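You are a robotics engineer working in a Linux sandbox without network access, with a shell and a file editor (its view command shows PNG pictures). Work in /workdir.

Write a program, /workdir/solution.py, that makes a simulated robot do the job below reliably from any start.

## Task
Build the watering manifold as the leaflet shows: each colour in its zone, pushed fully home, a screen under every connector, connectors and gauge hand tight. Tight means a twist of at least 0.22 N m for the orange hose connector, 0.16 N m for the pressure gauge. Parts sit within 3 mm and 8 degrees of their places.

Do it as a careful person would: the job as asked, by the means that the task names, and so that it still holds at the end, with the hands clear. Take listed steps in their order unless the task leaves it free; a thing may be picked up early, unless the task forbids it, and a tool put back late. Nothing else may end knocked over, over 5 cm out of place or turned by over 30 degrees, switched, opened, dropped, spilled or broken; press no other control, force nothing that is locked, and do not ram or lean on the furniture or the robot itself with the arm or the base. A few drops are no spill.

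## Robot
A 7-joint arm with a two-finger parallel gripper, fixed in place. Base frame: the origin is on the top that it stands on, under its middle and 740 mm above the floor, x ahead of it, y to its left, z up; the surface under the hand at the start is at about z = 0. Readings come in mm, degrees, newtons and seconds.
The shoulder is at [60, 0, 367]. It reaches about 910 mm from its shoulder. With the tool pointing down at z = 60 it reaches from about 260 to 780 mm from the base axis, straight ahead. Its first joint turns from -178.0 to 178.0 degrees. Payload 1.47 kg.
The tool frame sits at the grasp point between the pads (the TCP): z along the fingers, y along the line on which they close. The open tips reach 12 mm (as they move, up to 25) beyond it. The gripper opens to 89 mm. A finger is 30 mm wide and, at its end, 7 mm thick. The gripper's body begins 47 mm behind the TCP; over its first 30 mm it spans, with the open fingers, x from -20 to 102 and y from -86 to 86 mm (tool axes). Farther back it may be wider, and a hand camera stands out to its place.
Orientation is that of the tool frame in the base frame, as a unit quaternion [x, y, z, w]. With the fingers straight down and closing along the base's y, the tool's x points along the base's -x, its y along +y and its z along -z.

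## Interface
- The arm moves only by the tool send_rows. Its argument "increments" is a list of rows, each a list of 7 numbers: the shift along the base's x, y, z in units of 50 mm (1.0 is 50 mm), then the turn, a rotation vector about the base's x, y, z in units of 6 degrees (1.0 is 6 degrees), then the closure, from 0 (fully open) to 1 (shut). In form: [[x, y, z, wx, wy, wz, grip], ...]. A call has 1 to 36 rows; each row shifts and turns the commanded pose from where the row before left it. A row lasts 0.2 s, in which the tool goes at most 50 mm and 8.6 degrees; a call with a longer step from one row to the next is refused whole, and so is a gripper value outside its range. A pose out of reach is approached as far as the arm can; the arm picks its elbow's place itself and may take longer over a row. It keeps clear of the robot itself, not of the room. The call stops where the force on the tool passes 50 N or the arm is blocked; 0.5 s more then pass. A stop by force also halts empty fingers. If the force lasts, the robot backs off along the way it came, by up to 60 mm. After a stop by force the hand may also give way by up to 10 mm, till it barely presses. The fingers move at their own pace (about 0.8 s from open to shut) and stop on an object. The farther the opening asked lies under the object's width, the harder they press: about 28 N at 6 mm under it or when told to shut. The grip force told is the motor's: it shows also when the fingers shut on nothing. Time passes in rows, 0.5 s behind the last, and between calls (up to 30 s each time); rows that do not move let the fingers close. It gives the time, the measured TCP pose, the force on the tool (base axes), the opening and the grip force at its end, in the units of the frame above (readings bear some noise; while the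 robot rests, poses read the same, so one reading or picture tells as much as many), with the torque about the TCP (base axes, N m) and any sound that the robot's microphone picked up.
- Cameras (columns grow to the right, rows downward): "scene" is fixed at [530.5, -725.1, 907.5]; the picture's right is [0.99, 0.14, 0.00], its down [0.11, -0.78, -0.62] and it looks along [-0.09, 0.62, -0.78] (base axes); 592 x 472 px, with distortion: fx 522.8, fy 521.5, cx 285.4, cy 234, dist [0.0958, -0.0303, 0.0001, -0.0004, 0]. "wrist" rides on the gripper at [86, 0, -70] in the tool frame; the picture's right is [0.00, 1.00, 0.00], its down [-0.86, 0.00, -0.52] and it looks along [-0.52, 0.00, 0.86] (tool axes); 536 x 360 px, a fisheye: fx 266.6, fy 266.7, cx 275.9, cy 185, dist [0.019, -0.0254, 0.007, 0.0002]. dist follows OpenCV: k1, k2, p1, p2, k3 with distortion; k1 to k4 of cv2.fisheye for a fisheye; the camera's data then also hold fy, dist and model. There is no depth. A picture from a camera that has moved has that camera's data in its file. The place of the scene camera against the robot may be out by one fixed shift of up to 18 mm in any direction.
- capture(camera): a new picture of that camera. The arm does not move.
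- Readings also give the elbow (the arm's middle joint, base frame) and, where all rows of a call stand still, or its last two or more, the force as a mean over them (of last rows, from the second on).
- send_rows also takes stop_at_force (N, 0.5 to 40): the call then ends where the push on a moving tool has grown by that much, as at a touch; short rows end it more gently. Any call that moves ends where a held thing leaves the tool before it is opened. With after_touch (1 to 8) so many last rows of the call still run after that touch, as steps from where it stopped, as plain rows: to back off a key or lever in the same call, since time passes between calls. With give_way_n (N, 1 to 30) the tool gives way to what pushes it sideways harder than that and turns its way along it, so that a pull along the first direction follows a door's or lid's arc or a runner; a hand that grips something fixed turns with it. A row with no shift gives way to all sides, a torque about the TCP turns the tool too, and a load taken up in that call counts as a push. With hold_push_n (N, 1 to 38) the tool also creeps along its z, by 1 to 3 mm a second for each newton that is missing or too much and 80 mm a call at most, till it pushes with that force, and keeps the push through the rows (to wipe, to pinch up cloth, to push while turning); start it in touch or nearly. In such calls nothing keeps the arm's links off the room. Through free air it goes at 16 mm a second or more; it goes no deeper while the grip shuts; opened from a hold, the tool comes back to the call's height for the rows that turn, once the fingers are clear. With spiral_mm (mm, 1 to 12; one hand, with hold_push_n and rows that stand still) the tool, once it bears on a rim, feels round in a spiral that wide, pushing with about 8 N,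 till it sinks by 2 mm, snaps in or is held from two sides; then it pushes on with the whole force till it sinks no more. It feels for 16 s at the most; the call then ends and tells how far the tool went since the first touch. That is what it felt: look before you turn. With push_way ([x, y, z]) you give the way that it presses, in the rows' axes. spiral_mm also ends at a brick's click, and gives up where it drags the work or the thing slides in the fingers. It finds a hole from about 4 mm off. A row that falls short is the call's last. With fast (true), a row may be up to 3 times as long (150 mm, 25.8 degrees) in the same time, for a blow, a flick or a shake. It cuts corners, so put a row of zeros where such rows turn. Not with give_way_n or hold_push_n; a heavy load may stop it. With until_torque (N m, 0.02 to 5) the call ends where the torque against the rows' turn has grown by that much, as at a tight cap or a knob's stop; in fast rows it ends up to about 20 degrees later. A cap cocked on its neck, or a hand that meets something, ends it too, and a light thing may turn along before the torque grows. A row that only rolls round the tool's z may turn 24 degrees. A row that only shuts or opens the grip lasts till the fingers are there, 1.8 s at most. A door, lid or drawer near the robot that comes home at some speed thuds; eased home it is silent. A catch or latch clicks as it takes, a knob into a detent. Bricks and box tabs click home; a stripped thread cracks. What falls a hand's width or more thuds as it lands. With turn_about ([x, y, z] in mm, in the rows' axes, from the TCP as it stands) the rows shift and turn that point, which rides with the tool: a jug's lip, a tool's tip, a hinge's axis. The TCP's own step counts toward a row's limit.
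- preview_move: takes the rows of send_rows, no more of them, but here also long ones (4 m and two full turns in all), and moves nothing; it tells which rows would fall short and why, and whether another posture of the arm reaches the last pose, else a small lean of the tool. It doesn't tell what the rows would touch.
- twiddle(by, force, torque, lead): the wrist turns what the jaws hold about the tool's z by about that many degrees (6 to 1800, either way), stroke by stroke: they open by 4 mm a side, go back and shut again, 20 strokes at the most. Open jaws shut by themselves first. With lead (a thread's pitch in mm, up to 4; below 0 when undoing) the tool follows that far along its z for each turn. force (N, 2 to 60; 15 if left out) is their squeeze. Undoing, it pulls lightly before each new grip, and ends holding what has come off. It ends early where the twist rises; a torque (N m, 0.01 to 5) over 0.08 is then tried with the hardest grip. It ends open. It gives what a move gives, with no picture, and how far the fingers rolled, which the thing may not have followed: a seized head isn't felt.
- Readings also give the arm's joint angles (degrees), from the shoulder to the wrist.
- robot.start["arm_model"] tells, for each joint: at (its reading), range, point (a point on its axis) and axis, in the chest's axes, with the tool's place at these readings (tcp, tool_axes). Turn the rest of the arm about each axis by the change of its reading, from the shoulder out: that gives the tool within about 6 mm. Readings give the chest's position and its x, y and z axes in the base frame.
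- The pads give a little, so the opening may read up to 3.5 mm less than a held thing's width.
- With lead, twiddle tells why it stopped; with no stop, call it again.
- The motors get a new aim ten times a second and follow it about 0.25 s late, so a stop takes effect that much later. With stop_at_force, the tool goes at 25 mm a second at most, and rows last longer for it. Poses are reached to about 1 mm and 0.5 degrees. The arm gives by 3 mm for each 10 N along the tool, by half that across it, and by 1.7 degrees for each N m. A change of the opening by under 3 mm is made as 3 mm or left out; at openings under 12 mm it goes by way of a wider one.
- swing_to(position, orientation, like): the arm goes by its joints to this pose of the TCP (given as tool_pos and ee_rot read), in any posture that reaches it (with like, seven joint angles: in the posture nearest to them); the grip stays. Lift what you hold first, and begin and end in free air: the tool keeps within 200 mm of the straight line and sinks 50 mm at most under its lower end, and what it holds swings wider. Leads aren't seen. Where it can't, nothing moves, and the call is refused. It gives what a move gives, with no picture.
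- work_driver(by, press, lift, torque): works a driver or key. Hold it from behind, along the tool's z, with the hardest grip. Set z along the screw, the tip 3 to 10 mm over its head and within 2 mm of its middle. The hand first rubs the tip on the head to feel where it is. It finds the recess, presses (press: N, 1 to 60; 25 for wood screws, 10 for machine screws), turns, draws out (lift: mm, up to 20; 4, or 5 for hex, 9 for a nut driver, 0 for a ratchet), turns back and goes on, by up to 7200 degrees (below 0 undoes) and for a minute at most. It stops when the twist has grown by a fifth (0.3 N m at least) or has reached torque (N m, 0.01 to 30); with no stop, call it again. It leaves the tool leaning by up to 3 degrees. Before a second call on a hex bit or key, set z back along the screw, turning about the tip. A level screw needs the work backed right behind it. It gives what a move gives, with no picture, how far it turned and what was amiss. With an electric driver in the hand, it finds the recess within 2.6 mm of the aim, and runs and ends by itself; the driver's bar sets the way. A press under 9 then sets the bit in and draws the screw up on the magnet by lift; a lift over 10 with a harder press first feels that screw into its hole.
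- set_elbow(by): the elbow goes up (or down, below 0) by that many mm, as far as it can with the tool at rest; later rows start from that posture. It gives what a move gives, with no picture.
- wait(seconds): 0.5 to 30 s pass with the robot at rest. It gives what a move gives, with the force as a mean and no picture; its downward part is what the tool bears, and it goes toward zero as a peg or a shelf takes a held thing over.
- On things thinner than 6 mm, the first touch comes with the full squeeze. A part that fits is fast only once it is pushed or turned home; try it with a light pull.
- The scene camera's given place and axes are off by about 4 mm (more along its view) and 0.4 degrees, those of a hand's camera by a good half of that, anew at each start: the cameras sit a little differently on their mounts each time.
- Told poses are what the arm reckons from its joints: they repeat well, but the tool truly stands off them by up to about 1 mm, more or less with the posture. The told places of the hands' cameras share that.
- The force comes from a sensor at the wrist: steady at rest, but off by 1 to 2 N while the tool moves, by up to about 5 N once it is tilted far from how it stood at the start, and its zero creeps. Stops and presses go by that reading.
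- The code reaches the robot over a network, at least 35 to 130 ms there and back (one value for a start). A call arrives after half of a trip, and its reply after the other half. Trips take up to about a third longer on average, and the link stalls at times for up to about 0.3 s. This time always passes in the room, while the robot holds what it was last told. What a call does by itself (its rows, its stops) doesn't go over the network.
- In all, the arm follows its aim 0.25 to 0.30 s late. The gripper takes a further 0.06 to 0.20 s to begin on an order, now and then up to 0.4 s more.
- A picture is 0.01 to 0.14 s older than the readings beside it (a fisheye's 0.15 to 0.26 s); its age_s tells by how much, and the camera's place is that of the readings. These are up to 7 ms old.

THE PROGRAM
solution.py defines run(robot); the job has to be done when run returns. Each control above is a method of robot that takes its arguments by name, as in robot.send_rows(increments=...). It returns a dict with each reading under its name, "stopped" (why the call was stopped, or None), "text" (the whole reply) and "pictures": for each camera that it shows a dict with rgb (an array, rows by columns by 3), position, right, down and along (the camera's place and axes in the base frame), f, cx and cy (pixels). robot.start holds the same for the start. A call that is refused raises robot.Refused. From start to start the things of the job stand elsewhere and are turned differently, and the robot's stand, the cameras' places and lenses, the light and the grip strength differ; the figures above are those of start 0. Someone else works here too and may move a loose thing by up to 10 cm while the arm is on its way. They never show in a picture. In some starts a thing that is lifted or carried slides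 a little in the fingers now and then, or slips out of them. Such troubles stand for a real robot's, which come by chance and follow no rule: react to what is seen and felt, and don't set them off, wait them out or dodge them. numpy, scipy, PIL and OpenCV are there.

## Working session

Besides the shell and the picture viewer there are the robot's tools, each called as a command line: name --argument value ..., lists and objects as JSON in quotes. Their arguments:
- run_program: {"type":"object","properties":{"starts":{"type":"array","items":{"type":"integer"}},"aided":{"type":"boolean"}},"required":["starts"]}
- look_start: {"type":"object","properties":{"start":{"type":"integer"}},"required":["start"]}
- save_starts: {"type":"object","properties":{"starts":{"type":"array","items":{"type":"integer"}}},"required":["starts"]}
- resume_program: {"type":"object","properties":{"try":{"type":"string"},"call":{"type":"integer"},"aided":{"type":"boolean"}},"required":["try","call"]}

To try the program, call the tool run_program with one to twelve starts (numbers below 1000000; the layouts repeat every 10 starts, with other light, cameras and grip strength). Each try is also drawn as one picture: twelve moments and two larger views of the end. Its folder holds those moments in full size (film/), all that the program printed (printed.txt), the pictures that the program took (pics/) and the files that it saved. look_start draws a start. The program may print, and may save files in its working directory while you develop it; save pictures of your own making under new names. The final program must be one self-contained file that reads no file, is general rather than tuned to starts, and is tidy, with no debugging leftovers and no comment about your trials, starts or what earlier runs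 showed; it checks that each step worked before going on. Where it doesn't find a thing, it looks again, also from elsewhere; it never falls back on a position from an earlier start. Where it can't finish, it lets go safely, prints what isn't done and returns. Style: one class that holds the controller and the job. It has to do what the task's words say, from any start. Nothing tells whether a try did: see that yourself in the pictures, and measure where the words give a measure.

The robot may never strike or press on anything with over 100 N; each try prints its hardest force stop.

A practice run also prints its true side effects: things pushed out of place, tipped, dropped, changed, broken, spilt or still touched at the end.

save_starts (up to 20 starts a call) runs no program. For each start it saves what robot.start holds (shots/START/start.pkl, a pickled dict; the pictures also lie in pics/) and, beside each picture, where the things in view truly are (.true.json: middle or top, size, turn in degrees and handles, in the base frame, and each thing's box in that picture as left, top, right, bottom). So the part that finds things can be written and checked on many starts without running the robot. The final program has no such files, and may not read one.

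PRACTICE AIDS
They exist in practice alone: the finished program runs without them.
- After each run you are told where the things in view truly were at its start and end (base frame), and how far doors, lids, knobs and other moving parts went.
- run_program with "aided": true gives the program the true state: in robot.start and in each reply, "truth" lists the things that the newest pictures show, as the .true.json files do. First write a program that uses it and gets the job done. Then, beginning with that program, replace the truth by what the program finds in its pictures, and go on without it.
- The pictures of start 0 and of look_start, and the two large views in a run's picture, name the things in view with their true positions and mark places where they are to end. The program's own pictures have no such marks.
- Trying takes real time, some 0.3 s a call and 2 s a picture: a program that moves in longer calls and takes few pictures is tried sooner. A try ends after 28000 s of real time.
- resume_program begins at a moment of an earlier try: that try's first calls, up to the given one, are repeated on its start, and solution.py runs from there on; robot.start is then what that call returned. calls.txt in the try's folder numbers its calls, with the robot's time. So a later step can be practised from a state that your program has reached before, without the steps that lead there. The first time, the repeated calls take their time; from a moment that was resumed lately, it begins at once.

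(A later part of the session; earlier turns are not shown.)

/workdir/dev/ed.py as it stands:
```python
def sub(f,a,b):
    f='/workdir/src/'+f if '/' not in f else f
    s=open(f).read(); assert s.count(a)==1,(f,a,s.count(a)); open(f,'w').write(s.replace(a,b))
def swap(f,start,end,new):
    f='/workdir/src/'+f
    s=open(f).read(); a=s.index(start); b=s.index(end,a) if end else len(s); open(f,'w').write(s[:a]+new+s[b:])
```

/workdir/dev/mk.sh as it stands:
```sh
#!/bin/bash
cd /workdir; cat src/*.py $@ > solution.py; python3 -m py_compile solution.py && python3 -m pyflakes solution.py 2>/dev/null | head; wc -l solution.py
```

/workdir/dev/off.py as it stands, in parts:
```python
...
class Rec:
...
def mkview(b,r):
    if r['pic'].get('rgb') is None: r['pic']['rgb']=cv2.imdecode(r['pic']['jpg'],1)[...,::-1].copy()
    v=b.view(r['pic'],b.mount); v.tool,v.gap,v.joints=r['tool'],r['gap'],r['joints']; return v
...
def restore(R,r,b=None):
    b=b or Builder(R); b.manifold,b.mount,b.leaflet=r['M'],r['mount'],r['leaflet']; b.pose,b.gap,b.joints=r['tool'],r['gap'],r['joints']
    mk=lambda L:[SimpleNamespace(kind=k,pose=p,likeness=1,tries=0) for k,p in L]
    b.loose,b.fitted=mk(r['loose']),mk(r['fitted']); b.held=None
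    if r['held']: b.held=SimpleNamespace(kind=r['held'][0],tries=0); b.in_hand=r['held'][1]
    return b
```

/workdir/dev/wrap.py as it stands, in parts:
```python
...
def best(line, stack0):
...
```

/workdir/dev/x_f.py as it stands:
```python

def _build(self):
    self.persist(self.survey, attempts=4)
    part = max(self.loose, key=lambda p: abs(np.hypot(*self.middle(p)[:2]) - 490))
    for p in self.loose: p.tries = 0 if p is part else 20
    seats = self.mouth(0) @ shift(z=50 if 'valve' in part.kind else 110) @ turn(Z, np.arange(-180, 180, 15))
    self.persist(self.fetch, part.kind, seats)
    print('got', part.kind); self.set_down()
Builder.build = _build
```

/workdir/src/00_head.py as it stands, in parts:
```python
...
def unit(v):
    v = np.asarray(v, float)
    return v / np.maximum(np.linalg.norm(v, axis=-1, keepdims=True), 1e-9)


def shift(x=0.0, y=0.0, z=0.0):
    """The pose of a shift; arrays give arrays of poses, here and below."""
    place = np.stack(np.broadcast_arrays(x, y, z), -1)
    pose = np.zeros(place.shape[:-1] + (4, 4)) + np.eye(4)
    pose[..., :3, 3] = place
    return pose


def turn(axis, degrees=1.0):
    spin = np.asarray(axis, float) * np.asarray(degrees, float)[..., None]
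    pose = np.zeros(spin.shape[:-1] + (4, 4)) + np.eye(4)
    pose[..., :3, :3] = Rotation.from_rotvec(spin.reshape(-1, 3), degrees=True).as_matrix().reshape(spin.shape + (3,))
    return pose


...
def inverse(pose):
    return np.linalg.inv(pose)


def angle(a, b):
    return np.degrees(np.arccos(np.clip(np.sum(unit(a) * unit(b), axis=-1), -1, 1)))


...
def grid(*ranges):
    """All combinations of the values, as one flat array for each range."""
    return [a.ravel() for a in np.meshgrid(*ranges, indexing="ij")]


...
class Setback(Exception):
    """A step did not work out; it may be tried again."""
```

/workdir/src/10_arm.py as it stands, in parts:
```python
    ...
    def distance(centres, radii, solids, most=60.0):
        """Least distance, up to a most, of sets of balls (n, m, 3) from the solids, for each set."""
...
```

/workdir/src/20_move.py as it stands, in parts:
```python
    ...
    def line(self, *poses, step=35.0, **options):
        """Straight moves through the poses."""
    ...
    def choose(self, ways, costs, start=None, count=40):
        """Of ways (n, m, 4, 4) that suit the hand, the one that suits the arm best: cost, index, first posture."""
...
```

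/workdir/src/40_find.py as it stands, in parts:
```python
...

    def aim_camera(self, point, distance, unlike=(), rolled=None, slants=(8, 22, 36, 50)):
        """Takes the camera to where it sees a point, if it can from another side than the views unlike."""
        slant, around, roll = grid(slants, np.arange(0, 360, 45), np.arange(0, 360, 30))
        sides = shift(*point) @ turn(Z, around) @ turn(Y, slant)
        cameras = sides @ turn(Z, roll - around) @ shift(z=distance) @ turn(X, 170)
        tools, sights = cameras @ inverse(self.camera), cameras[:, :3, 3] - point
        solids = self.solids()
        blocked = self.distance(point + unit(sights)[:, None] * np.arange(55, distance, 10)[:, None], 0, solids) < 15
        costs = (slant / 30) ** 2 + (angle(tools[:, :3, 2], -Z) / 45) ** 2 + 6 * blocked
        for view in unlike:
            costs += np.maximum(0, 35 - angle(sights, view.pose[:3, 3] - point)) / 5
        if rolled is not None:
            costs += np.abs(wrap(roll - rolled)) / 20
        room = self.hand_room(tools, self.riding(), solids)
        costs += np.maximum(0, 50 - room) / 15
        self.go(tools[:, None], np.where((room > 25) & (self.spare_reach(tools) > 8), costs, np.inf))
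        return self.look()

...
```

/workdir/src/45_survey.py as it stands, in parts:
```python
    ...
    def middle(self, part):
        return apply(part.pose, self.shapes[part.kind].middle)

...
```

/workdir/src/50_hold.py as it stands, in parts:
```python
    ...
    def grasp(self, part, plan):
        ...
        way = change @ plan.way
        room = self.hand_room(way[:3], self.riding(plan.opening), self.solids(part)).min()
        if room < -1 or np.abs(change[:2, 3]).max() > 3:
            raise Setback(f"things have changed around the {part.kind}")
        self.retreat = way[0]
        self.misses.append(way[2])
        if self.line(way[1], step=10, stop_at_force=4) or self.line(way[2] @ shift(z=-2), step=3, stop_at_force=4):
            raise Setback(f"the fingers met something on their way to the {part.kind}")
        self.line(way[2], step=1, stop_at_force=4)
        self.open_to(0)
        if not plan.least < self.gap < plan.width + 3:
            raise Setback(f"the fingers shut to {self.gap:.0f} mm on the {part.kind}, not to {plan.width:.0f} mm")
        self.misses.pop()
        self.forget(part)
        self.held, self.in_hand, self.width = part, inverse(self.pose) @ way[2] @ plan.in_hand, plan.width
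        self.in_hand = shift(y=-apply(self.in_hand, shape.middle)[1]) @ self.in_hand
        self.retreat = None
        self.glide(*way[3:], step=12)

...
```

```bash
cd /workdir && cat src/70_job.py; for s in 406 16 1016 6 1006 466; do echo == $s; cut -c1-200 runs/064_start$s/log.txt | head -40; done
```

```text
    # ---------------------------------------------------------------- the job

    def steps(self):
        """The leaflet's steps in their order, as the kind of part and its port."""
        risers, valves = [c + " riser" for c in self.RISERS], [c + " valve" for c in self.VALVES]
        rounds = risers, valves, ["screen"] * 3, ["connector"] * 3
        return [("gauge", 3)] + [(kind, port) for kinds in rounds for port, kind in enumerate(kinds)]

    def recover(self):
        """After a setback: lets go of what is fitted, draws the hand back and sets down what it holds."""
        if self.held is None and self.closure == 1 and self.gap > 4:
            self.open_to(self.gap + 10)
        self.back_off()
        if self.held is not None:
            self.set_down()

    def persist(self, action, *arguments, attempts=12):
        """Does something, and begins it again after each setback."""
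        for _ in range(attempts):
            try:
                self.recover()
                return action(*arguments)
            except (Setback, self.robot.Refused) as setback:
                print(f"Setback: {setback}")
        raise Setback("it has gone wrong too often")

    def fit(self, kind, port):
        """One step of the leaflet, taken up from where it stands."""
        stack = self.stack(port)
        part = stack[-1] if stack and stack[-1].kind == kind else self.bring(kind, port)
        if kind not in self.THREADS:
            return self.push_home(part)
        if part.pose is not part.home:
            self.screw_home(part)
        if kind == "connector":
            self.align(self.stack(port)[1])
        above = self.press(part, 25 if kind == "connector" else 0)
        if abs(above) > 3.5:
            raise Setback(f"the {kind} stands {above:.1f} mm off its height")

    def withdraw(self):
        """Takes the empty hand away from the work."""
        if self.manifold is not None:
            self.aim_camera(apply(self.manifold, (0, -80, 100)), 380)

    def leave(self):
        """Where no good place can be reached: lowers what is held till it rests on something, and lets go."""
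        if self.held is not None:
            self.width, self.held, rise = self.gap, None, self.aim
            self.line(shift(z=-self.pose[2, 3]) @ self.aim, step=3, stop_at_force=3)
            self.open_to(self.width + 10)
            self.line(rise, step=10, stop_at_force=8)

    def build(self):
        """Does the whole job, and tells how it went."""
        to_do = self.steps()
        try:
            self.persist(self.survey, attempts=4)
            while to_do:
                self.persist(self.fit, *to_do[0])
                to_do.pop(0)
        except Exception as trouble:
            print(f"Giving up: {trouble}")
        try:
            self.persist(self.withdraw, attempts=4)
        except Setback:
            self.leave()
        left = ", ".join(f"{kind} at port {port + 1}" for kind, port in to_do)
        print(f"Not done: {left}" if left else "The manifold is built.")


def run(robot):
    Builder(robot).build()
== 406
   0    0.0  survey
  37   41.1    -> [459.8 113.4  -3.4   0.    0.  179.9] [-0.4 -1.5  2.5 -0.   0.2 -0.3]
connector:1.62 grey riser:1.60 connector:1.59 connector:1.57 red valve:1.50 gauge:1.49 purple riser:1.45 green valve:1.38 white riser:1.38 screen:1.31 screen:1.31 blue valve:1.26 screen:1.09
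  37   41.1  examine red valve
  42   80.3  !! Setback: the arm cannot get there
  42   80.3  examine red valve
  45   82.6  !! Setback: the arm cannot get there
  45   82.6  examine red valve
  48   84.8  !! Setback: the arm cannot get there
  48   84.8  examine red valve
  51   87.1  !! Setback: the arm cannot get there
  51   87.1  examine red valve
  54   89.5  !! Setback: the arm cannot get there
  54   89.5  examine red valve
  57   91.7  !! Setback: the arm cannot get there
  57   91.7  examine red valve
  60   94.1  !! Setback: the arm cannot get there
  60   94.1  examine red valve
  63   96.4  !! Setback: the arm cannot get there
  63   96.4  examine red valve
  66   98.6  !! Setback: the arm cannot get there
  66   98.6  examine red valve
  69  100.9  !! Setback: the arm cannot get there
  69  100.9  examine red valve
  72  103.2  !! Setback: the arm cannot get there
  72  103.2  examine red valve
  75  105.4  !! Setback: the arm cannot get there
  75  105.4  Traceback (most recent call last):
  File "solution.py", line 1764, in run
    try: b.build()
         ~~~~~~~^^
  File "solution.py", line 1680, in _build
    self.persist(self.fetch, part.kind, seats)
    ~~~~~~~~~~~~^^^^^^^^^^^^^^^^^^^^^^^^^^^^^^
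  File "solution.py", line 1625, in persist
    raise Setback("it has gone wrong too often")
<run_path>.Setback: it has gone wrong too often

== 16
   0    0.0  survey
  39   44.9    -> [ 459.6  113.    -1.9   -0.    -0.  -180. ] [-0.2  0.8 -3.3  0.1  0.1 -0.3]
connector:1.62 connector:1.60 grey riser:1.59 connector:1.58 white riser:1.47 purple riser:1.46 gauge:1.40 red valve:1.38 green valve:1.38 screen:1.35 screen:1.32 screen:1.31 blue valve:1.22
  39   44.9  examine red valve
  44   82.8  !! Setback: the arm cannot get there
  44   82.8  examine red valve
  47   85.0  !! Setback: the arm cannot get there
  47   85.0  examine red valve
  50   87.2  !! Setback: the arm cannot get there
  50   87.2  examine red valve
  53   89.3  !! Setback: the arm cannot get there
  53   89.3  examine red valve
  56   91.5  !! Setback: the arm cannot get there
  56   91.5  examine red valve
  59   93.6  !! Setback: the arm cannot get there
  59   93.6  examine red valve
  62   95.7  !! Setback: the arm cannot get there
  62   95.7  examine red valve
  65   97.9  !! Setback: the arm cannot get there
  65   97.9  examine red valve
  68  100.1  !! Setback: the arm cannot get there
  68  100.1  examine red valve
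  71  102.2  !! Setback: the arm cannot get there
  71  102.2  examine red valve
  74  104.4  !! Setback: the arm cannot get there
  74  104.4  examine red valve
  77  106.6  !! Setback: the arm cannot get there
  77  106.6  Traceback (most recent call last):
  File "solution.py", line 1764, in run
    try: b.build()
         ~~~~~~~^^
  File "solution.py", line 1680, in _build
    self.persist(self.fetch, part.kind, seats)
    ~~~~~~~~~~~~^^^^^^^^^^^^^^^^^^^^^^^^^^^^^^
  File "solution.py", line 1625, in persist
    raise Setback("it has gone wrong too often")
<run_path>.Setback: it has gone wrong too often

== 1016
   0    0.0  survey
  37   43.9    -> [460.8 112.6  -0.9   0.    0.  179.9] [-0.5  3.4  3.2  0.1  0.3 -0.5]
connector:1.59 connector:1.58 grey riser:1.58 purple riser:1.57 connector:1.52 red valve:1.49 white riser:1.41 gauge:1.37 green valve:1.35 screen:1.28 screen:1.25 screen:1.25 blue valve:1.19
  37   43.9  examine red valve
  44   84.8  !! Setback: the arm cannot get there
  44   84.8  examine red valve
  47   87.3  !! Setback: the arm cannot get there
  47   87.3  examine red valve
  50   89.7  !! Setback: the arm cannot get there
  50   89.7  examine red valve
  53   92.2  !! Setback: the arm cannot get there
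  53   92.2  examine red valve
  56   94.5  !! Setback: the arm cannot get there
  56   94.5  examine red valve
  59   97.2  !! Setback: the arm cannot get there
  59   97.2  examine red valve
  63  101.0  !! Setback: the arm cannot get there
  63  101.0  examine red valve
  66  103.5  !! Setback: the arm cannot get there
  66  103.5  examine red valve
  69  105.8  !! Setback: the arm cannot get there
  69  105.8  examine red valve
  72  108.2  !! Setback: the arm cannot get there
  72  108.2  examine red valve
  75  110.7  !! Setback: the arm cannot get there
  75  110.7  examine red valve
  78  113.0  !! Setback: the arm cannot get there
  78  113.0  Traceback (most recent call last):
  File "solution.py", line 1764, in run
    try: b.build()
         ~~~~~~~^^
  File "solution.py", line 1680, in _build
    self.persist(self.fetch, part.kind, seats)
    ~~~~~~~~~~~~^^^^^^^^^^^^^^^^^^^^^^^^^^^^^^
  File "solution.py", line 1625, in persist
    raise Setback("it has gone wrong too often")
<run_path>.Setback: it has gone wrong too often

== 6
   0    0.0  survey
  40   47.6    -> [461.6 112.4  -1.8   0.    0.  179.8] [ 0.5  0.8 -0.4 -0.   0.1 -0.2]
connector:1.61 grey riser:1.59 connector:1.55 connector:1.54 gauge:1.50 red valve:1.50 white riser:1.48 purple riser:1.44 green valve:1.39 screen:1.32 screen:1.31 screen:1.29 blue valve:1.27
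  40   47.6  examine red valve
  48   87.8    -> red valve M[287.3 175.9  15.8] tilt 90 err [ 0.7  0.4 -1. ] truetilt 90 yaw -176.0
  48   87.8  plan_grasp red valve  
  48   87.8    -> None
  48   87.8  plan_grasp red valve  
  48   87.8    -> lean 24 b75 s67 w26+10 room 2.8 q [  71.   43.  -65.  151. -139.  -39.   50.]
  48   87.8  grasp red valve 
  57  111.2    . send {'stop_at_force': 4} [194.7, -10.6, 70.2] F [-0.2, 0.1, -0.2] T [-0.05, -0.01, 0.03] gap 35.6 j7 45.3  
  58  112.9    . send {'stop_at_force': 4} [194.8, -10.5, 70.1] F [0.0, 0.4, -0.2] T [-0.09, 0.01, 0.03] gap 35.6 j7 45.3  
  59  116.1    . send {'stop_at_force': 4} [194.8, -10.5, 70.1] F [-0.2, 0.1, -0.1] T [-0.05, -0.02, 0.03] gap 35.6 j7 45.3  
  60  123.9    . send {'stop_at_force': 4} [194.8, -10.5, 70.1] F [-0.2, 0.1, -0.1] T [-0.04, -0.02, 0.03] gap 35.6 j7 45.3  
  61  126.8  !! Setback: the fingers shut to 0 mm on the red valve, not to 26 mm
  62  127.8  examine red valve
  73  148.7    -> red valve M[287.7 175.9  15.7] tilt 90 err [ 0.3  0.4 -1.1] truetilt 90 yaw -176.0
  73  148.7  plan_grasp red valve  
  73  148.7    -> None
  73  148.7  plan_grasp red valve  
  73  148.7    -> lean 20 b89 s68 w26+10 room 5.3 q [-41.  28.  46. 150. 146. -36. 123.]
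  73  148.7  grasp red valve 
  81  166.8    . send {'stop_at_force': 4} [191.4, -27.6, 61.2] F [0.0, 0.4, -0.1] T [-0.08, 0.01, 0.03] gap 36.0 j7 129.1  
  82  168.9    . send {'stop_at_force': 4} [184.7, -27.7, 42.0] F [-0.1, 0.0, -0.2] T [-0.03, -0.01, 0.02] gap 36.0 j7 133.9  
  83  171.2    . send {'stop_at_force': 4} [184.8, -27.7, 42.1] F [-0.2, 0.0, -0.1] T [-0.03, -0.02, 0.02] gap 36.0 j7 133.9  
  85  174.8    -> gap 25.6
  85  174.8  set_down
  85  174.8    carry  
  97  231.1    . send {'stop_at_force': 3} [280.2, 409.6, 64.7] F [0.0, 0.1, 0.3] T [-0.05, -0.02, 0.0] gap 25.2 j7 122.1  
  98  233.1    . send {'stop_at_force': 2} [280.4, 410.1, 50.7] F [0.0, 0.2, 0.7] T [-0.03, 0.0, 0.0] gap 25.2 j7 121.9  stopped in row 17: the force on the tool changed by as much as was ask
  98  237.0    let_go 
 100  239.6  examine red valve
 106  246.1    -> red valve M[ 194.4 -330.5   15.8] tilt 90 err [ 1.2  0.5 -0. ] truetilt 90 yaw 28.0
 106  246.1  plan_grasp red valve  
 106  246.1    -> lean 14 b75 s29 w38+16 room 14.0 q [ 62.  24.   1. 132.  38.  20.  89.]
 106  246.1  grasp red valve 
 113  257.1    . send {'stop_at_force': 4} [268.0, 432.7, 60.9] F [0.1, 0.1, 0.4] T [-0.04, 0.01, 0.02] gap 55.2 j7 86.0  
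 114  259.3    . send {'stop_at_force': 4} [265.4, 438.4, 38.5] F [-0.1, -0.1, 0.5] T [-0.02, -0.01, 0.01] gap 55.2 j7 84.6  
 115  261.5    . send {'stop_at_force': 4} [265.8, 438.4, 36.4] F [-0.1, -0.1, 0.5] T [-0.03, -0.02, 0.01] gap 55.2 j7 84.4  
 117  265.9    -> gap 38.4
== 1006
   0    0.0  survey
  39   43.8    -> [460.1 112.8  -2.3   0.    0.  180. ] [-0.5  1.7  0.8 -0.   0.2 -0.1]
connector:1.61 grey riser:1.61 connector:1.58 gauge:1.56 connector:1.55 red valve:1.52 white riser:1.47 purple riser:1.42 green valve:1.40 screen:1.32 screen:1.30 screen:1.28 blue valve:1.25
  39   43.8  examine red valve
  47   83.8    -> red valve M[287.3 176.3  15.9] tilt 89 err [-0.4 -0.2 -1.3] truetilt 90 yaw -176.0
  47   83.8  plan_grasp red valve  
  47   83.8    -> None
  47   83.8  plan_grasp red valve  
  47   83.8    -> lean 24 b74 s67 w26+10 room 2.3 q [ 32.  -8. -25. 175. -28.  36. -63.]
  47   83.8  grasp red valve 
  53   99.0    . send {'stop_at_force': 4} [195.3, -12.1, 70.8] F [0.1, 0.1, 0.0] T [-0.02, 0.02, 0.0] gap 36.3 j7 -62.3  
  54  100.7    . send {'stop_at_force': 4} [195.3, -12.0, 70.8] F [0.0, 0.2, 0.1] T [-0.02, 0.0, 0.0] gap 36.3 j7 -62.3  
  55  103.9    . send {'stop_at_force': 4} [195.3, -12.0, 70.8] F [-0.1, 0.1, 0.1] T [-0.02, 0.0, 0.0] gap 36.3 j7 -62.3  
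  56  111.6    . send {'stop_at_force': 4} [195.3, -12.0, 70.8] F [-0.1, 0.2, 0.0] T [-0.04, -0.01, 0.01] gap 36.3 j7 -62.3  
  57  114.8  !! Setback: the fingers shut to 0 mm on the red valve, not to 26 mm
  58  115.8  examine red valve
  69  132.8    -> red valve M[287.4 176.3  15.8] tilt 89 err [-0.4 -0.2 -1.4] truetilt 90 yaw -176.0
  69  132.8  plan_grasp red valve  
  69  132.8    -> None
  69  132.8  plan_grasp red valve  
  69  132.8    -> lean 20 b89 s68 w26+10 room 4.9 q [-44.  29.  47. 150. 145. -37. 123.]
  69  132.8  grasp red valve 
  78  155.7    . send {'stop_at_force': 4} [191.5, -26.9, 60.0] F [0.2, -0.3, 0.4] T [0.03, 0.01, -0.02] gap 36.1 j7 128.3  
  79  157.9    . send {'stop_at_force': 4} [184.0, -26.4, 40.7] F [0.4, 0.2, 0.2] T [-0.02, 0.04, 0.0] gap 36.1 j7 133.1  
  80  160.2    . send {'stop_at_force': 4} [184.1, -26.4, 40.8] F [0.4, 0.0, 0.2] T [0.0, 0.05, -0.01] gap 36.1 j7 133.1  
  82  163.7    -> gap 25.5
  82  163.7  set_down
  82  163.7    carry  
  92  186.4    . send {'stop_at_force': 3} [277.0, 409.5, 62.7] F [0.1, -0.1, -0.2] T [0.0, 0.02, 0.0] gap 25.5 j7 124.4  
  93  188.4    . send {'stop_at_force': 2} [277.4, 409.7, 48.7] F [0.1, 0.0, 0.3] T [0.0, 0.01, 0.0] gap 25.5 j7 124.2  stopped in row 17: the force on the tool changed by as much as was ask
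  93  192.3    let_go 
  95  195.0  examine red valve
 101  202.3    -> red valve M[ 195.1 -332.    15.8] tilt 90 err [ 0.3 -0.  -0.5] truetilt 90 yaw 28.0
 101  202.3  plan_grasp red valve  
 101  202.3    -> lean 15 b75 s29 w38+16 room 13.9 q [ 52.  24.  10. 133.  31.  17.  94.]
 101  202.3  grasp red valve 
 108  212.8    . send {'stop_at_force': 4} [264.3, 434.7, 60.3] F [0.4, -0.2, 0.4] T [0.0, 0.05, 0.01] gap 54.8 j7 92.5  
 109  215.0    . send {'stop_at_force': 4} [261.4, 439.9, 38.7] F [0.3, 0.0, 0.2] T [-0.01, 0.03, 0.01] gap 54.8 j7 91.6  
 110  217.1    . send {'stop_at_force': 4} [261.0, 439.9, 35.9] F [0.6, -0.1, 0.3] T [0.0, 0.07, 0.02] gap 54.8 j7 91.4  
 112  221.2    -> gap 38.7
== 466
   0    0.0  survey
  37   40.5    -> [459.9 112.   -3.4   0.    0.  180. ] [ 1.3  2.4  0.3 -0.4  0.1 -0. ]
connector:1.61 connector:1.60 grey riser:1.60 connector:1.59 gauge:1.52 white riser:1.48 red valve:1.45 purple riser:1.44 green valve:1.34 screen:1.31 blue valve:1.27 screen:1.27 screen:1.27
  37   40.5  examine red valve
  44   78.6    -> red valve M[288.2 175.9  15.8] tilt 90 err [-1.4 -0.8 -2.6] truetilt 90 yaw -176.0
  44   78.6  plan_grasp red valve  
  44   78.6    -> None
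  44   78.6  plan_grasp red valve  
  44   78.6    -> lean 20 b89 s68 w26+10 room 3.7 q [-26.  24.  28. 148. 158. -33. 108.]
  44   78.6  grasp red valve 
  54  105.3    . send {'stop_at_force': 4} [188.6, -27.6, 59.4] F [0.2, -0.6, 0.3] T [0.07, 0.02, -0.04] gap 36.4 j7 113.6  
  55  107.5    . send {'stop_at_force': 4} [182.4, -28.4, 41.9] F [0.0, -0.2, 0.4] T [0.03, -0.01, -0.01] gap 36.4 j7 116.5  
  56  109.8    . send {'stop_at_force': 4} [182.5, -28.4, 41.9] F [0.0, -0.1, 0.5] T [0.02, -0.02, 0.0] gap 36.4 j7 116.5  
  58  114.4    -> gap 25.6
  58  114.4  set_down
  58  114.4    carry  
  65  152.7    . send {'stop_at_force': 3} [276.9, 409.3, 63.5] F [-0.1, 0.2, -0.1] T [-0.02, -0.03, -0.01] gap 25.6 j7 121.1  
  66  154.7    . send {'stop_at_force': 2} [277.1, 409.5, 48.8] F [-0.2, -0.2, 0.5] T [0.01, -0.02, -0.01] gap 25.6 j7 120.8  stopped in row 18: the force on the tool changed by as much as was ask
  66  158.9    let_go 
  68  161.5  examine red valve
  74  168.2    -> red valve M[ 199.4 -327.7   17.3] tilt 90 err [ 0.6 -1.2 -2. ] truetilt 90 yaw 28.0
  74  168.2  plan_grasp red valve  
  74  168.2    -> lean 10 b89 s30 w38+16 room 11.6 q [ 75.  23.  -7. 135. -15.  16. 145.]
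  74  168.2  grasp red valve 
  81  179.1    . send {'stop_at_force': 4} [246.7, 435.4, 60.1] F [-0.1, 0.1, 0.4] T [-0.02, -0.02, 0.0] gap 54.5 j7 144.7  
  82  181.4    . send {'stop_at_force': 4} [249.6, 437.6, 37.5] F [0.0, 0.0, 0.7] T [0.01, 0.01, 0.01] gap 54.5 j7 144.8  
  83  183.6    . send {'stop_at_force': 4} [250.2, 436.9, 35.3] F [-0.1, 0.1, 0.4] T [-0.01, 0.0, -0.01] gap 54.5 j7 144.7  
  84  186.2  !! Setback: the fingers shut to 44 mm on the red valve, not to 39 mm
  86  189.0  examine red valve
  92  195.6    -> red valve M[ 201.2 -326.2   19.4] tilt 90 err [ 0.9 -0.7 -0. ] truetilt 90 yaw 28.0
  92  195.6  plan_grasp red valve  
  92  195.6    -> lean 15 b75 s-1 w33+16 room 13.7 q [ 63.  25.   4. 131.  36.  18.  94.]
  92  195.6  grasp red valve 
  97  203.5    . send {'stop_at_force': 4} [242.8, 453.3, 60.0] F [-0.1, 0.2, 0.2] T [-0.06, -0.03, 0.01] gap 50.0 j7 93.3  
  98  205.8    . send {'stop_at_force': 4} [238.9, 459.3, 37.7] F [-0.1, 0.4, 0.2] T [-0.06, -0.01, 0.0] gap 50.0 j7 92.2  
  99  208.2    . send {'stop_at_force': 4} [238.7, 458.8, 35.4] F [-0.1, 0.1, 0.2] T [-0.02, 0.0, 0.01] gap 50.0 j7 92.0  
 101  212.7    -> gap 34.0
 101  212.7  !! got red valve
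 101  212.7  set_down
 101  212.7    carry  
```

```bash
cd /workdir && cat src/25_shapes.py; cat dev/t64.py; cat dev/ed.py
```

```text
    # ---------------------------------------------------------------- the things

    def shape(self, colour, height, bodies, grips, tilts, rolls=(0,), tipping=()):
        """A kind of thing made of round bodies, each with the x of its axis and a profile.

        A profile runs from the middle below, up the wall, to the middle on top, as (radius, height,
        colour of the next stretch). Grips are stretches (from, to, radius) that the pads can hold.
        The thing can rest at each of the tilts, rolled about its axis by any of the rolls. Let go at
        a tipping tilt, it falls into a rest from which it can be fitted.
        """
        skin, cylinders, profiles = [], [], []
        for x, profile in bodies:
            corners = np.array([p[:2] for p in profile], float)
            colours = np.array([self.COLOURS.index(p[2]) for p in profile[:-1]])
            normals = unit(np.diff(corners, axis=0))[:, ::-1] * [1, -1]
            profiles.append(SimpleNamespace(x=x, corners=corners, colours=colours, normals=normals))
            for a, b, (out, up), paint in zip(corners, corners[1:], normals, colours):
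                area = np.pi * (a[0] + b[0]) * np.linalg.norm(b - a)
                count = max(int(area / (1.1 * corners[:, 0].max() + 6)), 8)
                r, s = (a + (np.arange(count)[:, None] + 0.5) / count * (b - a)).T
                cos, sin = np.cos(2.39996 * np.arange(count)), np.sin(2.39996 * np.arange(count))
                skin.append(np.stack(np.broadcast_arrays(x + r * cos, r * sin, s, out * cos, out * sin, up,
                                                         area * r / r.sum(), paint), 1))
                steps = np.linspace(a, b, int(abs(b[0] - a[0]) / 2) + 2) if b[1] > a[1] else []
                cylinders += [(x, p[1], q[1], max(p[0], q[0])) for p, q in zip(steps, steps[1:])]
        skin = np.vstack(skin)
        main = profiles[0]
        return SimpleNamespace(points=skin[:, :3], normals=skin[:, 3:6], areas=skin[:, 6],
                               colours=skin[:, 7].astype(int), colour=self.COLOURS.index(colour), height=height,
                               profiles=profiles, cylinders=cylinders, grips=grips, tilts=tilts, rolls=rolls,
                               tipping=tipping, length=main.corners[-1, 1], radius=main.corners[:, 0].max(),
                               middle=np.average(skin[:, :3], 0, skin[:, 6]) * Z)

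    def learn_shapes(self):
        shapes = self.shapes = {}
        for c, length in self.RISERS.items():
            tube = [(0, 0, None), (10.7, 0, c), (13.2, 0, c), (13.2, length, c), (10.7, length, None),
                    (0, length, None)]
            shapes[c + " riser"] = self.shape(c, 13, [(0, tube)], [(0, length, 13.3)], (90, 0))
        for c in self.VALVES:
            body = [(0, 0, None), (14.3, 0, c), (16.8, 0, c), (16.8, 19, c), (19.3, 26.7, c), (19.3, 40.3, c),
                    (14.4, 52.3, c), (12.7, 52.3, c), (12.7, 65.8, c), (9, 65.8, None), (0, 65.8, None)]
            handle = [(0, 18.3, "black"), (4.7, 18.3, "black"), (4.7, 50.4, "black"), (0, 50.4, None)]
            grips = [(0, 19, 16.8), (25, 42, 19.4), (53, 66, 13)]
            shapes[c + " valve"] = self.shape(c, 18, [(0, body), (29.5, handle)], grips, (90, 0, 180),
                                              (60, 100, 140, 180, 220, 260, 300))
            shapes[c + " valve"].cylinders.append((21.5, 28, 40.6, 6.3))  # the handle's stem
        c = "orange"
        nut = [(0, 0, None), (13, 0, c), (15.8, 0, c), (16.5, 1, c), (16.5, 15.4, c), (9.9, 17.3, c), (9.9, 22.2, c),
               (7.7, 22.2, c), (7.7, 39, c), (6.8, 40.1, c), (4.2, 40.1, None), (0, 40.1, None)]
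        grips = [(0, 15.5, 17.3), (23, 40, 8)]
        shapes["connector"] = self.shape(c, 15, [(0, nut)], grips, (0, 90, 111, 180), tipping=(27,))
        cone = [(0, 0, None), (3.6, 0, None), (7.7, 15.8, "red"), (12.2, 15.8, "red"), (12.2, 18.2, "red"),
                (7, 18.2, "black"), (0, 18.2, None)]
        grips = [(13, 18, 12.4), (2, 11, 6.5)]
        shapes["screen"] = self.shape("red", 17, [(0, cone)], grips, (0, 61, 180), tipping=(103,))
        c = "dark"
        case = [(0, 0, None), (6.5, 0, None), (6.5, 11, None), (8, 11, None), (8, 22.2, c), (23.7, 22.2, c),
                (23.7, 38, c), (24.9, 39, c), (24.9, 42.5, c), (22.9, 42.5, "pale"), (0, 42.5, None)]
        shapes["gauge"] = self.shape(c, 30, [(0, case)], [(22, 42.5, 24.7)], (0, 52, 90, 180))

    def rest(self, shape, tilt, roll=0.0):
        """The pose of a thing that rests at a tilt with its middle over the origin."""
        pose = turn(Y, tilt) @ turn(Z, roll) @ shift(*-shape.middle)
        return shift(z=-self.lowest(shape, pose)) @ pose

    @staticmethod
    def lowest(shape, pose):
        level = np.hypot(pose[2, 0], pose[2, 1])
        return min((pose[2, 3] + pose[2, 0] * p.x + pose[2, 2] * p.corners[:, 1] - level * p.corners[:, 0]).min()
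                   for p in shape.profiles)

    def part_solids(self, kind, pose):
        return [self.solid(pose @ shift(x, 0, (low + high) / 2), (0, 0, (high - low) / 2), radius)
                for x, low, high, radius in self.shapes[kind].cylinders]

    def part_balls(self, kind, pose):
        """Balls that fill a part."""
        return np.array([[*apply(pose, (x, 0, s)), radius] for x, low, high, radius in self.shapes[kind].cylinders
                         for s in np.linspace(low, high, int((high - low) / radius) + 3)[1:-1]])

    def fixtures(self):
        """What stands on the bench besides the parts and may hide them, as solids."""
        at, solid = self.manifold, self.solid
        things = [solid(at @ shift(z=35) @ turn(Y, 90), (0, 0, 187), 18.5)]
        things += [solid(at @ shift(x, 0, self.RIM / 2), (0, 0, self.RIM / 2), 17.5) for x in self.PORTS]
        things += [solid(at @ shift(x, self.LABEL_Y, 14), (31, 11, 1.2)) for x in self.PORTS]
        things += [solid(at @ shift(x, -120, 12.5), (0, 0, 12.5), 10.5) for x in (-100, -50, 0, 80)]
        leaflet = (at @ shift(0, 131), 240) if self.leaflet is None else (self.leaflet, 212)
        for foot, half in (leaflet, (at @ shift(-760, 150), 245)):  # the leaflet, and a chart like it
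            things.append(solid(foot @ turn(X, -self.LEAFLET_LEAN) @ shift(0, 3, 148), (half, 4, 150)))
            things.append(solid(foot @ shift(0, 100), (half, 96, 3)))
        return things + self.stand()

    def stand(self):
        """The robot's own plate, pedestal, pole and column."""
        return [self.solid(shift(0, 52, 85), (137, 185, 16)), self.solid(shift(z=35), (0, 0, 35), 135),
                self.solid(shift(-90, 180, 500), (0, 0, 500), 40), self.solid(shift(60, 0, 170), (0, 0, 70), 60)]

    def solids(self, *without):
        """All that the arm keeps clear of: table, wall, boards, tubes, what lies off the table, fixtures and parts."""
        if self.manifold is None:
            return self.stand() + [self.solid(shift(z=-500), (3e3, 3e3, 700))]
        at, solid = self.manifold, self.solid
        things = [solid(at @ shift(z=-500), (3e3, 3e3, 500)), solid(at @ shift(0, 850), (3e3, 500, 3e3)),
                  solid(at @ shift(0, 0, 7.5), (191, 51, 7.5)), solid(at @ shift(0, -120, 3), (136, 26, 3)),
                  solid(at @ shift(-390, 22, 6), (53, 175, 7)), solid(at @ shift(-770, 0, 38), (295, 150, 38)),
                  solid(at @ shift(1295), (1e3, 1e3, 2)), solid(at @ shift(1420), (1e3, 1e3, 45))]
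        for part in self.loose + self.fitted:
            if not any(part is other for other in without):
                things += self.part_solids(part.kind, part.pose)
        return things + self.fixtures()

from sim import *
for f,call in (('466',338),('406',316),('266',303),('466',361)):
    R=Rec(f'/workdir/v/rec{f}.pkl'); r=[r for r in R.rec if r['call']>call][0]; b=restore(R,r)
    for p in b.fitted: p.port=0
    p=[p for p in b.loose if p.kind=='red valve'][0]
    for name,fn in (('grasp',lambda: b.plan_grasp(p,*b.resting_places(*b.stances(p.kind)),to_fit=False)),('pinch',lambda:b.plan_pinch(p))):
        t0=time.time()
        try: pl=fn()
        except Setback as e: pl=None
        if pl:
            e=apply(pl.in_hand,np.array([[0,0,0],[0,0,33],[0,0,54],[0,0,65.8]])); e[:,2]-=b.tip(pl.width)
            print(f,name,pl.width,pl.opening,'z',pl.way[2,:3,2],'x',pl.way[2,:3,0],'axis in hand',e.round(1).tolist(),pl.posture.round(),'%.0fs'%(time.time()-t0),flush=True)
        else: print(f,name,None)
def sub(f,a,b):
    f='/workdir/src/'+f if '/' not in f else f
    s=open(f).read(); assert s.count(a)==1,(f,a,s.count(a)); open(f,'w').write(s.replace(a,b))
def swap(f,start,end,new):
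    f='/workdir/src/'+f
    s=open(f).read(); a=s.index(start); b=s.index(end,a) if end else len(s); open(f,'w').write(s[:a]+new+s[b:])
```

```bash
cd /workdir && sed -n 55,62p runs/064_start6/calls.txt | cut -c1-400; sed -n 51,57p runs/064_start1006/calls.txt | cut -c1-400; cat dev/sim.py; cat > dev/t65.py <<'E'
from sim import *
for s in (406,16,1016):
    R=Rec(f'/workdir/runs/064_start{s}/rec.pkl'); r=R.rec[-1]; b=restore(R,r)
    p=[p for p in b.loose if p.kind=='red valve'][0]
    v=mkview(b,r)
    def go(ways,costs):
        ok=np.isfinite(costs).sum(); t=time.time(); best=b.choose(ways,costs)
        print('  feasible for hand',ok,'best',best and (round(best[0],1),best[2].round()),'%.1fs'%(time.time()-t))
    b.go=go; b.look=lambda:None
    for d in (180,200,220,240,270):
        print(s,d); b.aim_camera(b.middle(p),d,[v])
E
cd dev && export OMP_NUM_THREADS=1 OPENBLAS_NUM_THREADS=1 && python t65.py
```

```text
55 111.2 s wait
56 111.3 s capture
57 112.9 s send_rows
58 116.1 s send_rows
59 123.9 s send_rows
60 125.1 s send_rows
61 126.8 s send_rows
62 127.8 s send_rows
51 99.0 s wait
52 99.1 s capture
53 100.7 s send_rows
54 103.9 s send_rows
55 111.6 s send_rows
56 113.0 s send_rows
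57 114.8 s send_rows
# planner-only simulation of fetch(): no physics, parts land where planned
from off import *
def stage(run,kind,port):
    n=int(run.split('start')[1])%10; b=Builder(Mock(n)); b.manifold=Mtrue(n); b.leaflet=b.manifold@shift(0,131)
    for k,p in b.steps():
        if (k,p)==(kind,port): break
        home=b.mouth(p)@shift(z=-b.FITS[k.split()[-1]].home); b.fitted.append(SimpleNamespace(kind=k,port=p,pose=home,home=home,tries=0))
    return b
def fake(b,log):
    def travel(q):
        b.trail=(b.trail+b.route(q))[-6:]; b.joints=q; b.pose=b.aim=b.links(q[None])[1][0]
    b.travel=travel
    def grasp(part,plan):
        part.tries+=1; b.gap=plan.opening; travel(plan.posture); b.gap=plan.width
        log.append('take(lean %d b%d w%d)'%(angle(plan.way[2,:3,2],-Z),angle(inverse(plan.in_hand)[:3,2],-Z),plan.width))
        b.forget(part); b.held,b.in_hand,b.width=part,plan.in_hand,plan.width
        b.joints=b.follow(b.joints[None],plan.way[None])[0][0,-1]; b.pose=b.aim=plan.way[-1]
    b.grasp=grasp
    def line(*poses,**k): b.pose=b.aim=poses[-1]
    b.line=line
    def lower(tool):
        p=b.held; sh=b.shapes[p.kind]; pose=tool@b.in_hand; tilt=angle(pose[:3,2],Z); t=min(sh.tilts,key=lambda t:abs(t-tilt))
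        drop=b.lowest(sh,pose)-b.ground(apply(pose,sh.middle))[2]
        log.append('put(tilt %d drop %d at %s)'%(tilt,drop,apply(inverse(b.manifold),apply(pose,sh.middle))[:2].round()))
        if abs(t-tilt)>2 or drop>2: pose=shift(*b.ground(apply(pose,sh.middle)))@turn(Z,heading(pose[:,2]))@b.rest(sh,t,100)
        p.pose=pose; b.loose.append(p); b.held=None; b.joints=np.array([0,-10,0,125,0,45,0.]); b.gap=60
    b.lower=lower
def run_fetch(b,part,port,tries=2,examine=None):
    log=[]; fake(b,log); b.examine=examine or (lambda kind: part)
    b.loose.append(part); fit=b.FITS[part.kind.split()[-1]]
    seats=b.mouth(port)@shift(z=-fit.held)@turn(Z,np.arange(-180,180,15)); ok=False
    for _ in range(tries):
        try: b.fetch(part.kind,seats); ok=True; break
        except Setback as e: log.append('!'+str(e)[:18]); 
        if b.held is not None: b.loose.append(part); b.held=None
    b.held=None; b.forget(part); return ok,log
406 180
  feasible for hand 0 best None 0.0s
406 200
  feasible for hand 4 best (np.float64(7.8), array([ 35.,  10.,   8., 163., -29.,  55.,  91.])) 0.1s
406 220
  feasible for hand 13 best (np.float64(5.5), array([ 25., -12., -12., 168., -23.,  52., 119.])) 0.1s
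406 240
  feasible for hand 29 best (np.float64(4.6), array([ 24., -16., -10., 167., -21.,  57., 117.])) 0.2s
406 270
  feasible for hand 46 best (np.float64(3.3), array([ 18., -19.,  -4., 164., -18.,  63., 113.])) 0.2s
16 180
  feasible for hand 0 best None 0.0s
16 200
  feasible for hand 4 best (np.float64(7.9), array([ 34.,  10.,   8., 163., -29.,  55.,  90.])) 0.0s
16 220
  feasible for hand 15 best (np.float64(5.5), array([ 20., -13.,  -6., 168., -21.,  52., 117.])) 0.1s
16 240
  feasible for hand 30 best (np.float64(4.5), array([ 20., -16.,  -5., 167., -20.,  57., 116.])) 0.1s
16 270
  feasible for hand 46 best (np.float64(3.2), array([ 17., -20.,  -3., 164., -18.,  64., 113.])) 0.2s
1016 180
  feasible for hand 0 best None 0.0s
1016 200
  feasible for hand 5 best (np.float64(8.2), array([ 36.,   9.,   7., 163., -28.,  55.,  90.])) 0.0s
1016 220
  feasible for hand 15 best (np.float64(5.7), array([ 19., -13.,  -5., 168., -21.,  53., 117.])) 0.1s
1016 240
  feasible for hand 28 best (np.float64(4.8), array([ 27., -16., -14., 167., -22.,  58., 117.])) 0.1s
1016 270
  feasible for hand 46 best (np.float64(3.4), array([ 23., -20.,  -9., 164., -20.,  65., 114.])) 0.2s
```

```bash
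cd /workdir/dev && export OMP_NUM_THREADS=1 OPENBLAS_NUM_THREADS=1 && python - <<'E'
from ed import *
swap('40_find.py','    def aim_camera','        for view in unlike:','''    def aim_camera(self, point, distance, unlike=(), rolled=None, slants=(8, 22, 36, 50)):
        """Takes the camera to where it sees a point: if it can, from that distance and from another side
        than the views unlike."""
        slant, around, roll, farther = grid(slants, np.arange(0, 360, 45), np.arange(0, 360, 30), (0, 30, 70, 130))
        sides = shift(*point) @ turn(Z, around) @ turn(Y, slant)
        cameras = sides @ turn(Z, roll - around) @ shift(z=distance + farther) @ turn(X, 170)
        tools, sights = cameras @ inverse(self.camera), cameras[:, :3, 3] - point
        solids = self.solids()
        blocked = self.distance(np.linspace(point + 55 * unit(sights), point + sights, 24, axis=1), 0, solids) < 15
        costs = (slant / 30) ** 2 + (angle(tools[:, :3, 2], -Z) / 45) ** 2 + 6 * blocked + farther / 12
''')
sub('50_hold.py','''        self.line(way[2], step=1, stop_at_force=4)
''','''        self.line(way[2], step=1, stop_at_force=4)
        if np.linalg.norm((self.pose - way[2])[:3, 3]) > 8:
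            raise Setback(f"the arm falls short of the {part.kind}")
''')
E
sed -i 's/for d in (180,200,220,240,270)/for d in (180,200)/' t65.py; python t65.py; grep -n "aim_camera" ../src/*.py; cd .. && dev/mk.sh dev/x_f.py dev/x_log.py; cat src/60_fit.py
```

```text
406 180
  feasible for hand 139 best (np.float64(8.5), array([ 21., -10.,  -7., 169., -22.,  49., 119.])) 0.2s
406 200
  feasible for hand 180 best (np.float64(7.6), array([ 36., -15., -23., 167., -25.,  56., 120.])) 0.2s
16 180
  feasible for hand 140 best (np.float64(8.5), array([ 25., -11., -11., 169., -23.,  50., 119.])) 0.2s
16 200
  feasible for hand 182 best (np.float64(7.5), array([ 24., -14., -11., 168., -22.,  55., 118.])) 0.2s
1016 180
  feasible for hand 140 best (np.float64(8.7), array([ 25., -11., -11., 169., -23.,  51., 119.])) 0.2s
1016 200
  feasible for hand 182 best (np.float64(7.7), array([ 25., -15., -11., 168., -22.,  56., 117.])) 0.2s
../src/40_find.py:3:    def aim_camera(self, point, distance, unlike=(), rolled=None, slants=(8, 22, 36, 50)):
../src/40_find.py:53:                seen, pose = self.spot_manifold([self.aim_camera(apply(pose, (0, -50, 0)), 360)])
../src/45_survey.py:6:            views.append(self.aim_camera(apply(self.manifold, (x, self.LABEL_Y, 15)), 210, views, rolled))
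../src/45_survey.py:7:        views += [self.aim_camera(apply(self.manifold, (x, y, 0)), 330) for x, y in self.BENCH]
../src/45_survey.py:123:                views.append(self.hide(self.aim_camera(apply(self.manifold, (x, y, 0)), distance, views[-1:])))
../src/45_survey.py:141:                views.append(self.hide(self.aim_camera(place, distance, views)))
../src/60_fit.py:186:        views = [self.aim_camera(apply(valve.home, level * Z), 190, slants=(0,))]
../src/70_job.py:44:            self.aim_camera(apply(self.manifold, (0, -80, 100)), 380)
1771 solution.py
    # ---------------------------------------------------------------- fitting

    def stack(self, port):
        """The parts at a port, from below."""
        return [part for part in self.fitted if part.port == port]

    def mouth(self, port):
        """The frame on top of what there is at a port, with x to the labels."""
        tops = [apply(inverse(self.manifold) @ part.pose, self.shapes[part.kind].length * Z)[2]
                for part in self.stack(port)]
        return self.manifold @ shift(self.PORTS[port], 0, max(tops, default=self.RIM)) @ turn(Z, -90)

    def bring(self, kind, port):
        """Fetches a part and leaves it in the mouth of its port; a threaded one with its thread caught."""
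        mouth, fit = self.mouth(port), self.FITS[kind.split()[-1]]
        turns = np.arange(-180, 180, 15)
        seats = mouth @ shift(z=-fit.held) @ turn(Z, turns)
        self.fetch(kind, seats)
        tool = self.carry(seats, np.abs(turns) / 150 * ("valve" in kind), 240 * (kind in self.THREADS))
        if kind != "screen" and self.has_slid():  # a screen is squeezed out of its shape
            raise Setback(f"the {kind} has slid in the fingers")
        self.retreat, over = shift(z=45) @ tool, shift(z=fit.held + 4) @ tool
        if self.line(over, step=4, stop_at_force=4):
            raise Setback(f"the {kind} met something on its way down")
        self.trim(over)
        self.heard, unloaded = "", self.force[2]

        def depth():
            return mouth[2, 3] - (self.pose @ self.in_hand)[2, 3]

        self.line(shift(z=-4) @ tool, step=1, stop_at_force=3)
        if depth() < max(fit.least + 1, fit.held - 6) or kind in self.THREADS:
            self.send(np.zeros((3, 6)), hold_push_n=fit.push, spiral_mm=4, push_way=[0, 0, -1])
            self.relieve(unloaded)
        if depth() < fit.least:
            raise Setback(f"the {kind} does not go into its place")
        if kind in self.THREADS:
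            axis = (self.pose @ self.in_hand)[:3, 3] - self.pose[:3, 3]
            self.screw(min(260, self.spare_roll()), turn_about=axis.tolist(), until_torque=0.15)
            if not self.holds_fast(unloaded):
                raise Setback(f"the thread of the {kind} has not caught")
        part = self.held
        part.port, part.home, part.tries = port, mouth @ shift(z=-fit.home), 0
        if kind == "gauge":
            part.home[:2, 3] = (self.pose @ self.in_hand)[:2, 3]
        self.let_go(self.fitted)
        return part

    def relieve(self, unloaded):
        """Rises till the tool barely presses."""
        for _ in range(4):
            if self.force[2] - unloaded > 2:
                self.send([[0, 0, 0.25 * (self.force[2] - unloaded), 0, 0, 0], [0] * 6, [0] * 6])

    def holds_fast(self, unloaded):
        """Whether the held part bears a light pull."""
        self.relieve(unloaded)
        for _ in range(8):
            self.send([[0, 0, 0.7, 0, 0, 0], [0] * 6, [0] * 6])
            if self.force[2] < unloaded - 2.5:
                return True
        return False

    def from_above(self, part, height, gap, headings, turning=0):
        """Brings the fingertips straight over a height on a fitted part, ready to turn it by so many
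        degrees (clockwise). Returns the tool's pose at that height."""
        self.open_to(gap)
        tools = part.home @ hand((0, 0, height + self.tip(gap)), headings)
        top = self.stack(part.port)[-1]
        rise = self.shapes[top.kind].length + top.home[2, 3] - part.home[2, 3] - height + 25
        turns = np.linspace(0, turning, 1 + int(abs(turning) + 19) // 20)
        ways = np.stack([shift(z=rise) @ tools] + [tools @ turn(Z, degrees) for degrees in turns], 1)
        room = self.hand_room(ways, self.riding(gap), self.solids(*self.stack(part.port))).min(1)
        way = self.go(ways, np.where(room > 2, np.maximum(0, 12 - room) / 2, np.inf))
        self.trim(way[0])
        self.retreat = way[0]
        return way[1]

    def feel(self, tool):
        """Lowers the tool to about a pose till it touches: how far above the pose that is."""
        if not self.line(shift(z=7) @ tool, step=3, stop_at_force=4):
            self.line(shift(z=-6) @ tool, step=0.8, stop_at_force=3)
        return self.pose[2, 3] - tool[2, 3]

    def press(self, part, force):
        """Presses on a fitted part with the shut fingers, step by step harder up to a force or till it snaps in.
        Tells how far it then stands above its home."""
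        tool = self.from_above(part, self.shapes[part.kind].length, 0, np.arange(0, 360, 30))
        above = self.feel(tool)
        if force and above > -3.5:
            unloaded, pushed = self.force, np.zeros(3)
            for _ in range(30):
                load = self.force - unloaded
                if load[2] > (15 if "snap" in self.heard else force):
                    break
                aside = 0.4 * (tool - self.pose)[:2, 3] + 0.12 * load[:2]  # the arm gives sideways under a load
                step = np.r_[np.clip(aside, -1, 1), -1.5 if load[2] < 10 else -0.8]
                pushed += step
                self.send([[*step, 0, 0, 0], [0] * 6, [0] * 6])
            self.send([[*-pushed / 4, 0, 0, 0]] * 4 + [[0, 0, 3, 0, 0, 0]])
            self.trim(shift(z=self.pose[2, 3] - tool[2, 3]) @ tool)
            above = self.feel(tool)
        self.back_off()
        return above

    def push_home(self, part):
        """Pushes a riser or a valve till it snaps in; feels whether a screen lies on its seat. What is not home is
        taken out again. Both ends of a riser look alike, but it snaps in one way up only."""
        snaps = part.kind != "screen"
        above = self.press(part, 41 * snaps)
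        if above < (-3.5 if snaps else -1.3):
            self.forget(part)
            raise Setback(f"the {part.kind} is not in its place")
        part.pose = shift(z=above) @ part.home @ turn(Z, heading((inverse(part.home) @ part.pose)[:, 0]))
        if "snap" in self.heard if snaps else above < 1.5:
            return
        if "riser" in part.kind and above < 4:
            self.tops[part.kind] = -Z
        plan = self.plan_grasp(part, *self.resting_places(*self.stances(part.kind)), to_fit=False)
        if plan:
            self.grasp(part, plan)
        raise Setback(f"the {part.kind} has not gone home")

    def spare_roll(self):
        """How far the last joint can still turn the tool clockwise."""
        return self.high[6] - 15 - self.joints[6]

    def screw(self, degrees, push=5, **options):
        """Turns the tool clockwise, pushing lightly; tells how far it has turned."""
        before, rows = heading(self.pose[:, 0]), int(degrees / 8) + 1
        self.send([[0] * 6] * 2 + [[0, 0, 0, 0, 0, -degrees / rows]] * rows, hold_push_n=push, **options)
        return (before - heading(self.pose[:, 0]) + 20) % 360 - 20

    def clasp(self, part, tool, width):
        """Shuts the fingers on a fitted part."""
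        if self.line(tool, step=5, stop_at_force=5):
            raise Setback(f"the fingers met something on their way to the {part.kind}")
        self.trim(tool)
        self.open_to(0)
        if abs(self.gap - width) > 4:
            raise Setback(f"the fingers did not shut on the {part.kind} as they should")

    def screw_home(self, part):
        """Runs a threaded part down, stroke by stroke, and tightens it."""
        thread, (low, _, radius) = self.THREADS[part.kind], self.shapes[part.kind].grips[0]
        tool = self.from_above(part, low + 4.5, 2 * radius + 12, np.arange(0, 360, 15), 240)
        turned, seated = 0, False
        while True:
            self.clasp(part, shift(*tool[:3, 3]) @ hand((0, 0, 0), heading(-self.pose[:, 0])), 2 * radius)
            if seated:
                break
            turned += self.screw(min(250, self.spare_roll() - 12), until_torque=0.12) + self.screw(10)
            seated = self.twist > 0.11 or turned > 360 * thread.turns
            self.open_to(2 * radius + 12)
            rows = int((self.joints[6] + (60 if seated else 130)) / 20)
            self.send([[0, 0, 0, 0, 0, 20]] * max(rows, 0))
        part.tries += 1
        twist = self.tighten(thread.tight + 0.09, thread.aside and thread.aside + 3 * min(part.tries - 1, 2))
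        self.open_to(2 * radius + 12)
        self.back_off()
        if twist < thread.tight + 0.04:
            raise Setback(f"the {part.kind} has taken a twist of only {twist:.2f} N m")
        part.pose = part.home

    def tighten(self, wanted, aside):
        """Turns on in small steps till a twist holds, and tells the twist reached. A valve would turn along on its
        riser before that, so the hand first pushes it aside till it binds, and afterwards sets it upright again."""
        unloaded, step, steps, idle = self.force, 2 * self.pose[:3, 1], 0, self.twist
        while steps < 10 and np.hypot(*(self.force - unloaded)[:2]) < aside:
            self.send([[*step, 0, 0, 0], [0] * 6, [0] * 6])
            steps += 1
        idle, last, held = (idle + self.twist) / 2, 0.0, 0.0
        for _ in range(14):
            self.send([[0, 0, 0, 0, 0, -1.25]] * 2 + [[0] * 6] * 2)
            held, last = max(held, min(last, self.twist - idle)), self.twist - idle
            if held >= wanted or "crack" in self.heard:
                break
        self.send([[*-steps * step / 4, 0, 0, 0.5]] * 4)
        self.aim = self.pose.copy()
        return held

    def measure_handle(self, valve):
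        """By how many degrees a fitted valve's handle is turned from its place, anticlockwise. It is seen from
        straight above, beside the connector, whose middle shows how the two lean."""
        connector, level = self.stack(valve.port)[-1], 50.4
        views = [self.aim_camera(apply(valve.home, level * Z), 190, slants=(0,))]
        seen = self.refine(self.shapes[connector.kind], connector.home, views, 2 * np.eye(6)[:2])
        lean = (seen - connector.home)[:3, 3]
        marks = [(x, y, level, colour, 1) for x in (26, 28, 30, 32) for y in (-2.5, 0, 2.5)
                 for colour in ("black", "dark")]
        marks += [(x, y, level, "black", -1) for x in (28, 30, 32) for y in (-6.5, -5, 5, 6.5)]
        marks += [(21.5, y, level, self.VALVES[valve.port], 2) for y in range(-4, 5, 2)]
        turns = np.arange(-180, 180, 0.5)
        shown = self.cover(self.pattern(marks), shift(*0.6 * lean) @ valve.home @ turn(Z, turns), views)[0]
        if shown.max() < 14:
            raise Setback(f"the handle of the {valve.kind} is not to be seen")
        off = heading(np.maximum(0, shown - 0.75 * shown.max()) @ turn(Z, turns)[:, :2, 0])
        valve.pose = shift(z=valve.pose[2, 3] - valve.home[2, 3]) @ valve.home @ turn(Z, off)
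        return off

    def align(self, valve):
        """Turns a fitted valve, by its body, till the handle points to the labels."""
        _, high, radius = self.shapes[valve.kind].grips[1]
        for _ in range(4):
            off = self.measure_handle(valve)
            if abs(off) < 3.5:
                return
            tool = self.from_above(valve, high - 11, 2 * radius + 9, off + np.array([-25, 0, 25, 155, 180, 205]), off)
            self.clasp(valve, tool, 2 * radius)
            self.line(tool @ turn(Z, off + 0.5 * np.sign(off)), step=6)
            valve.pose = valve.pose @ turn(Z, -off)
            self.open_to(2 * radius + 9)
            self.retreat = shift(z=self.retreat[2, 3] - tool[2, 3]) @ self.aim
            self.back_off()
        raise Setback(f"the handle of the {valve.kind} stays turned")
```

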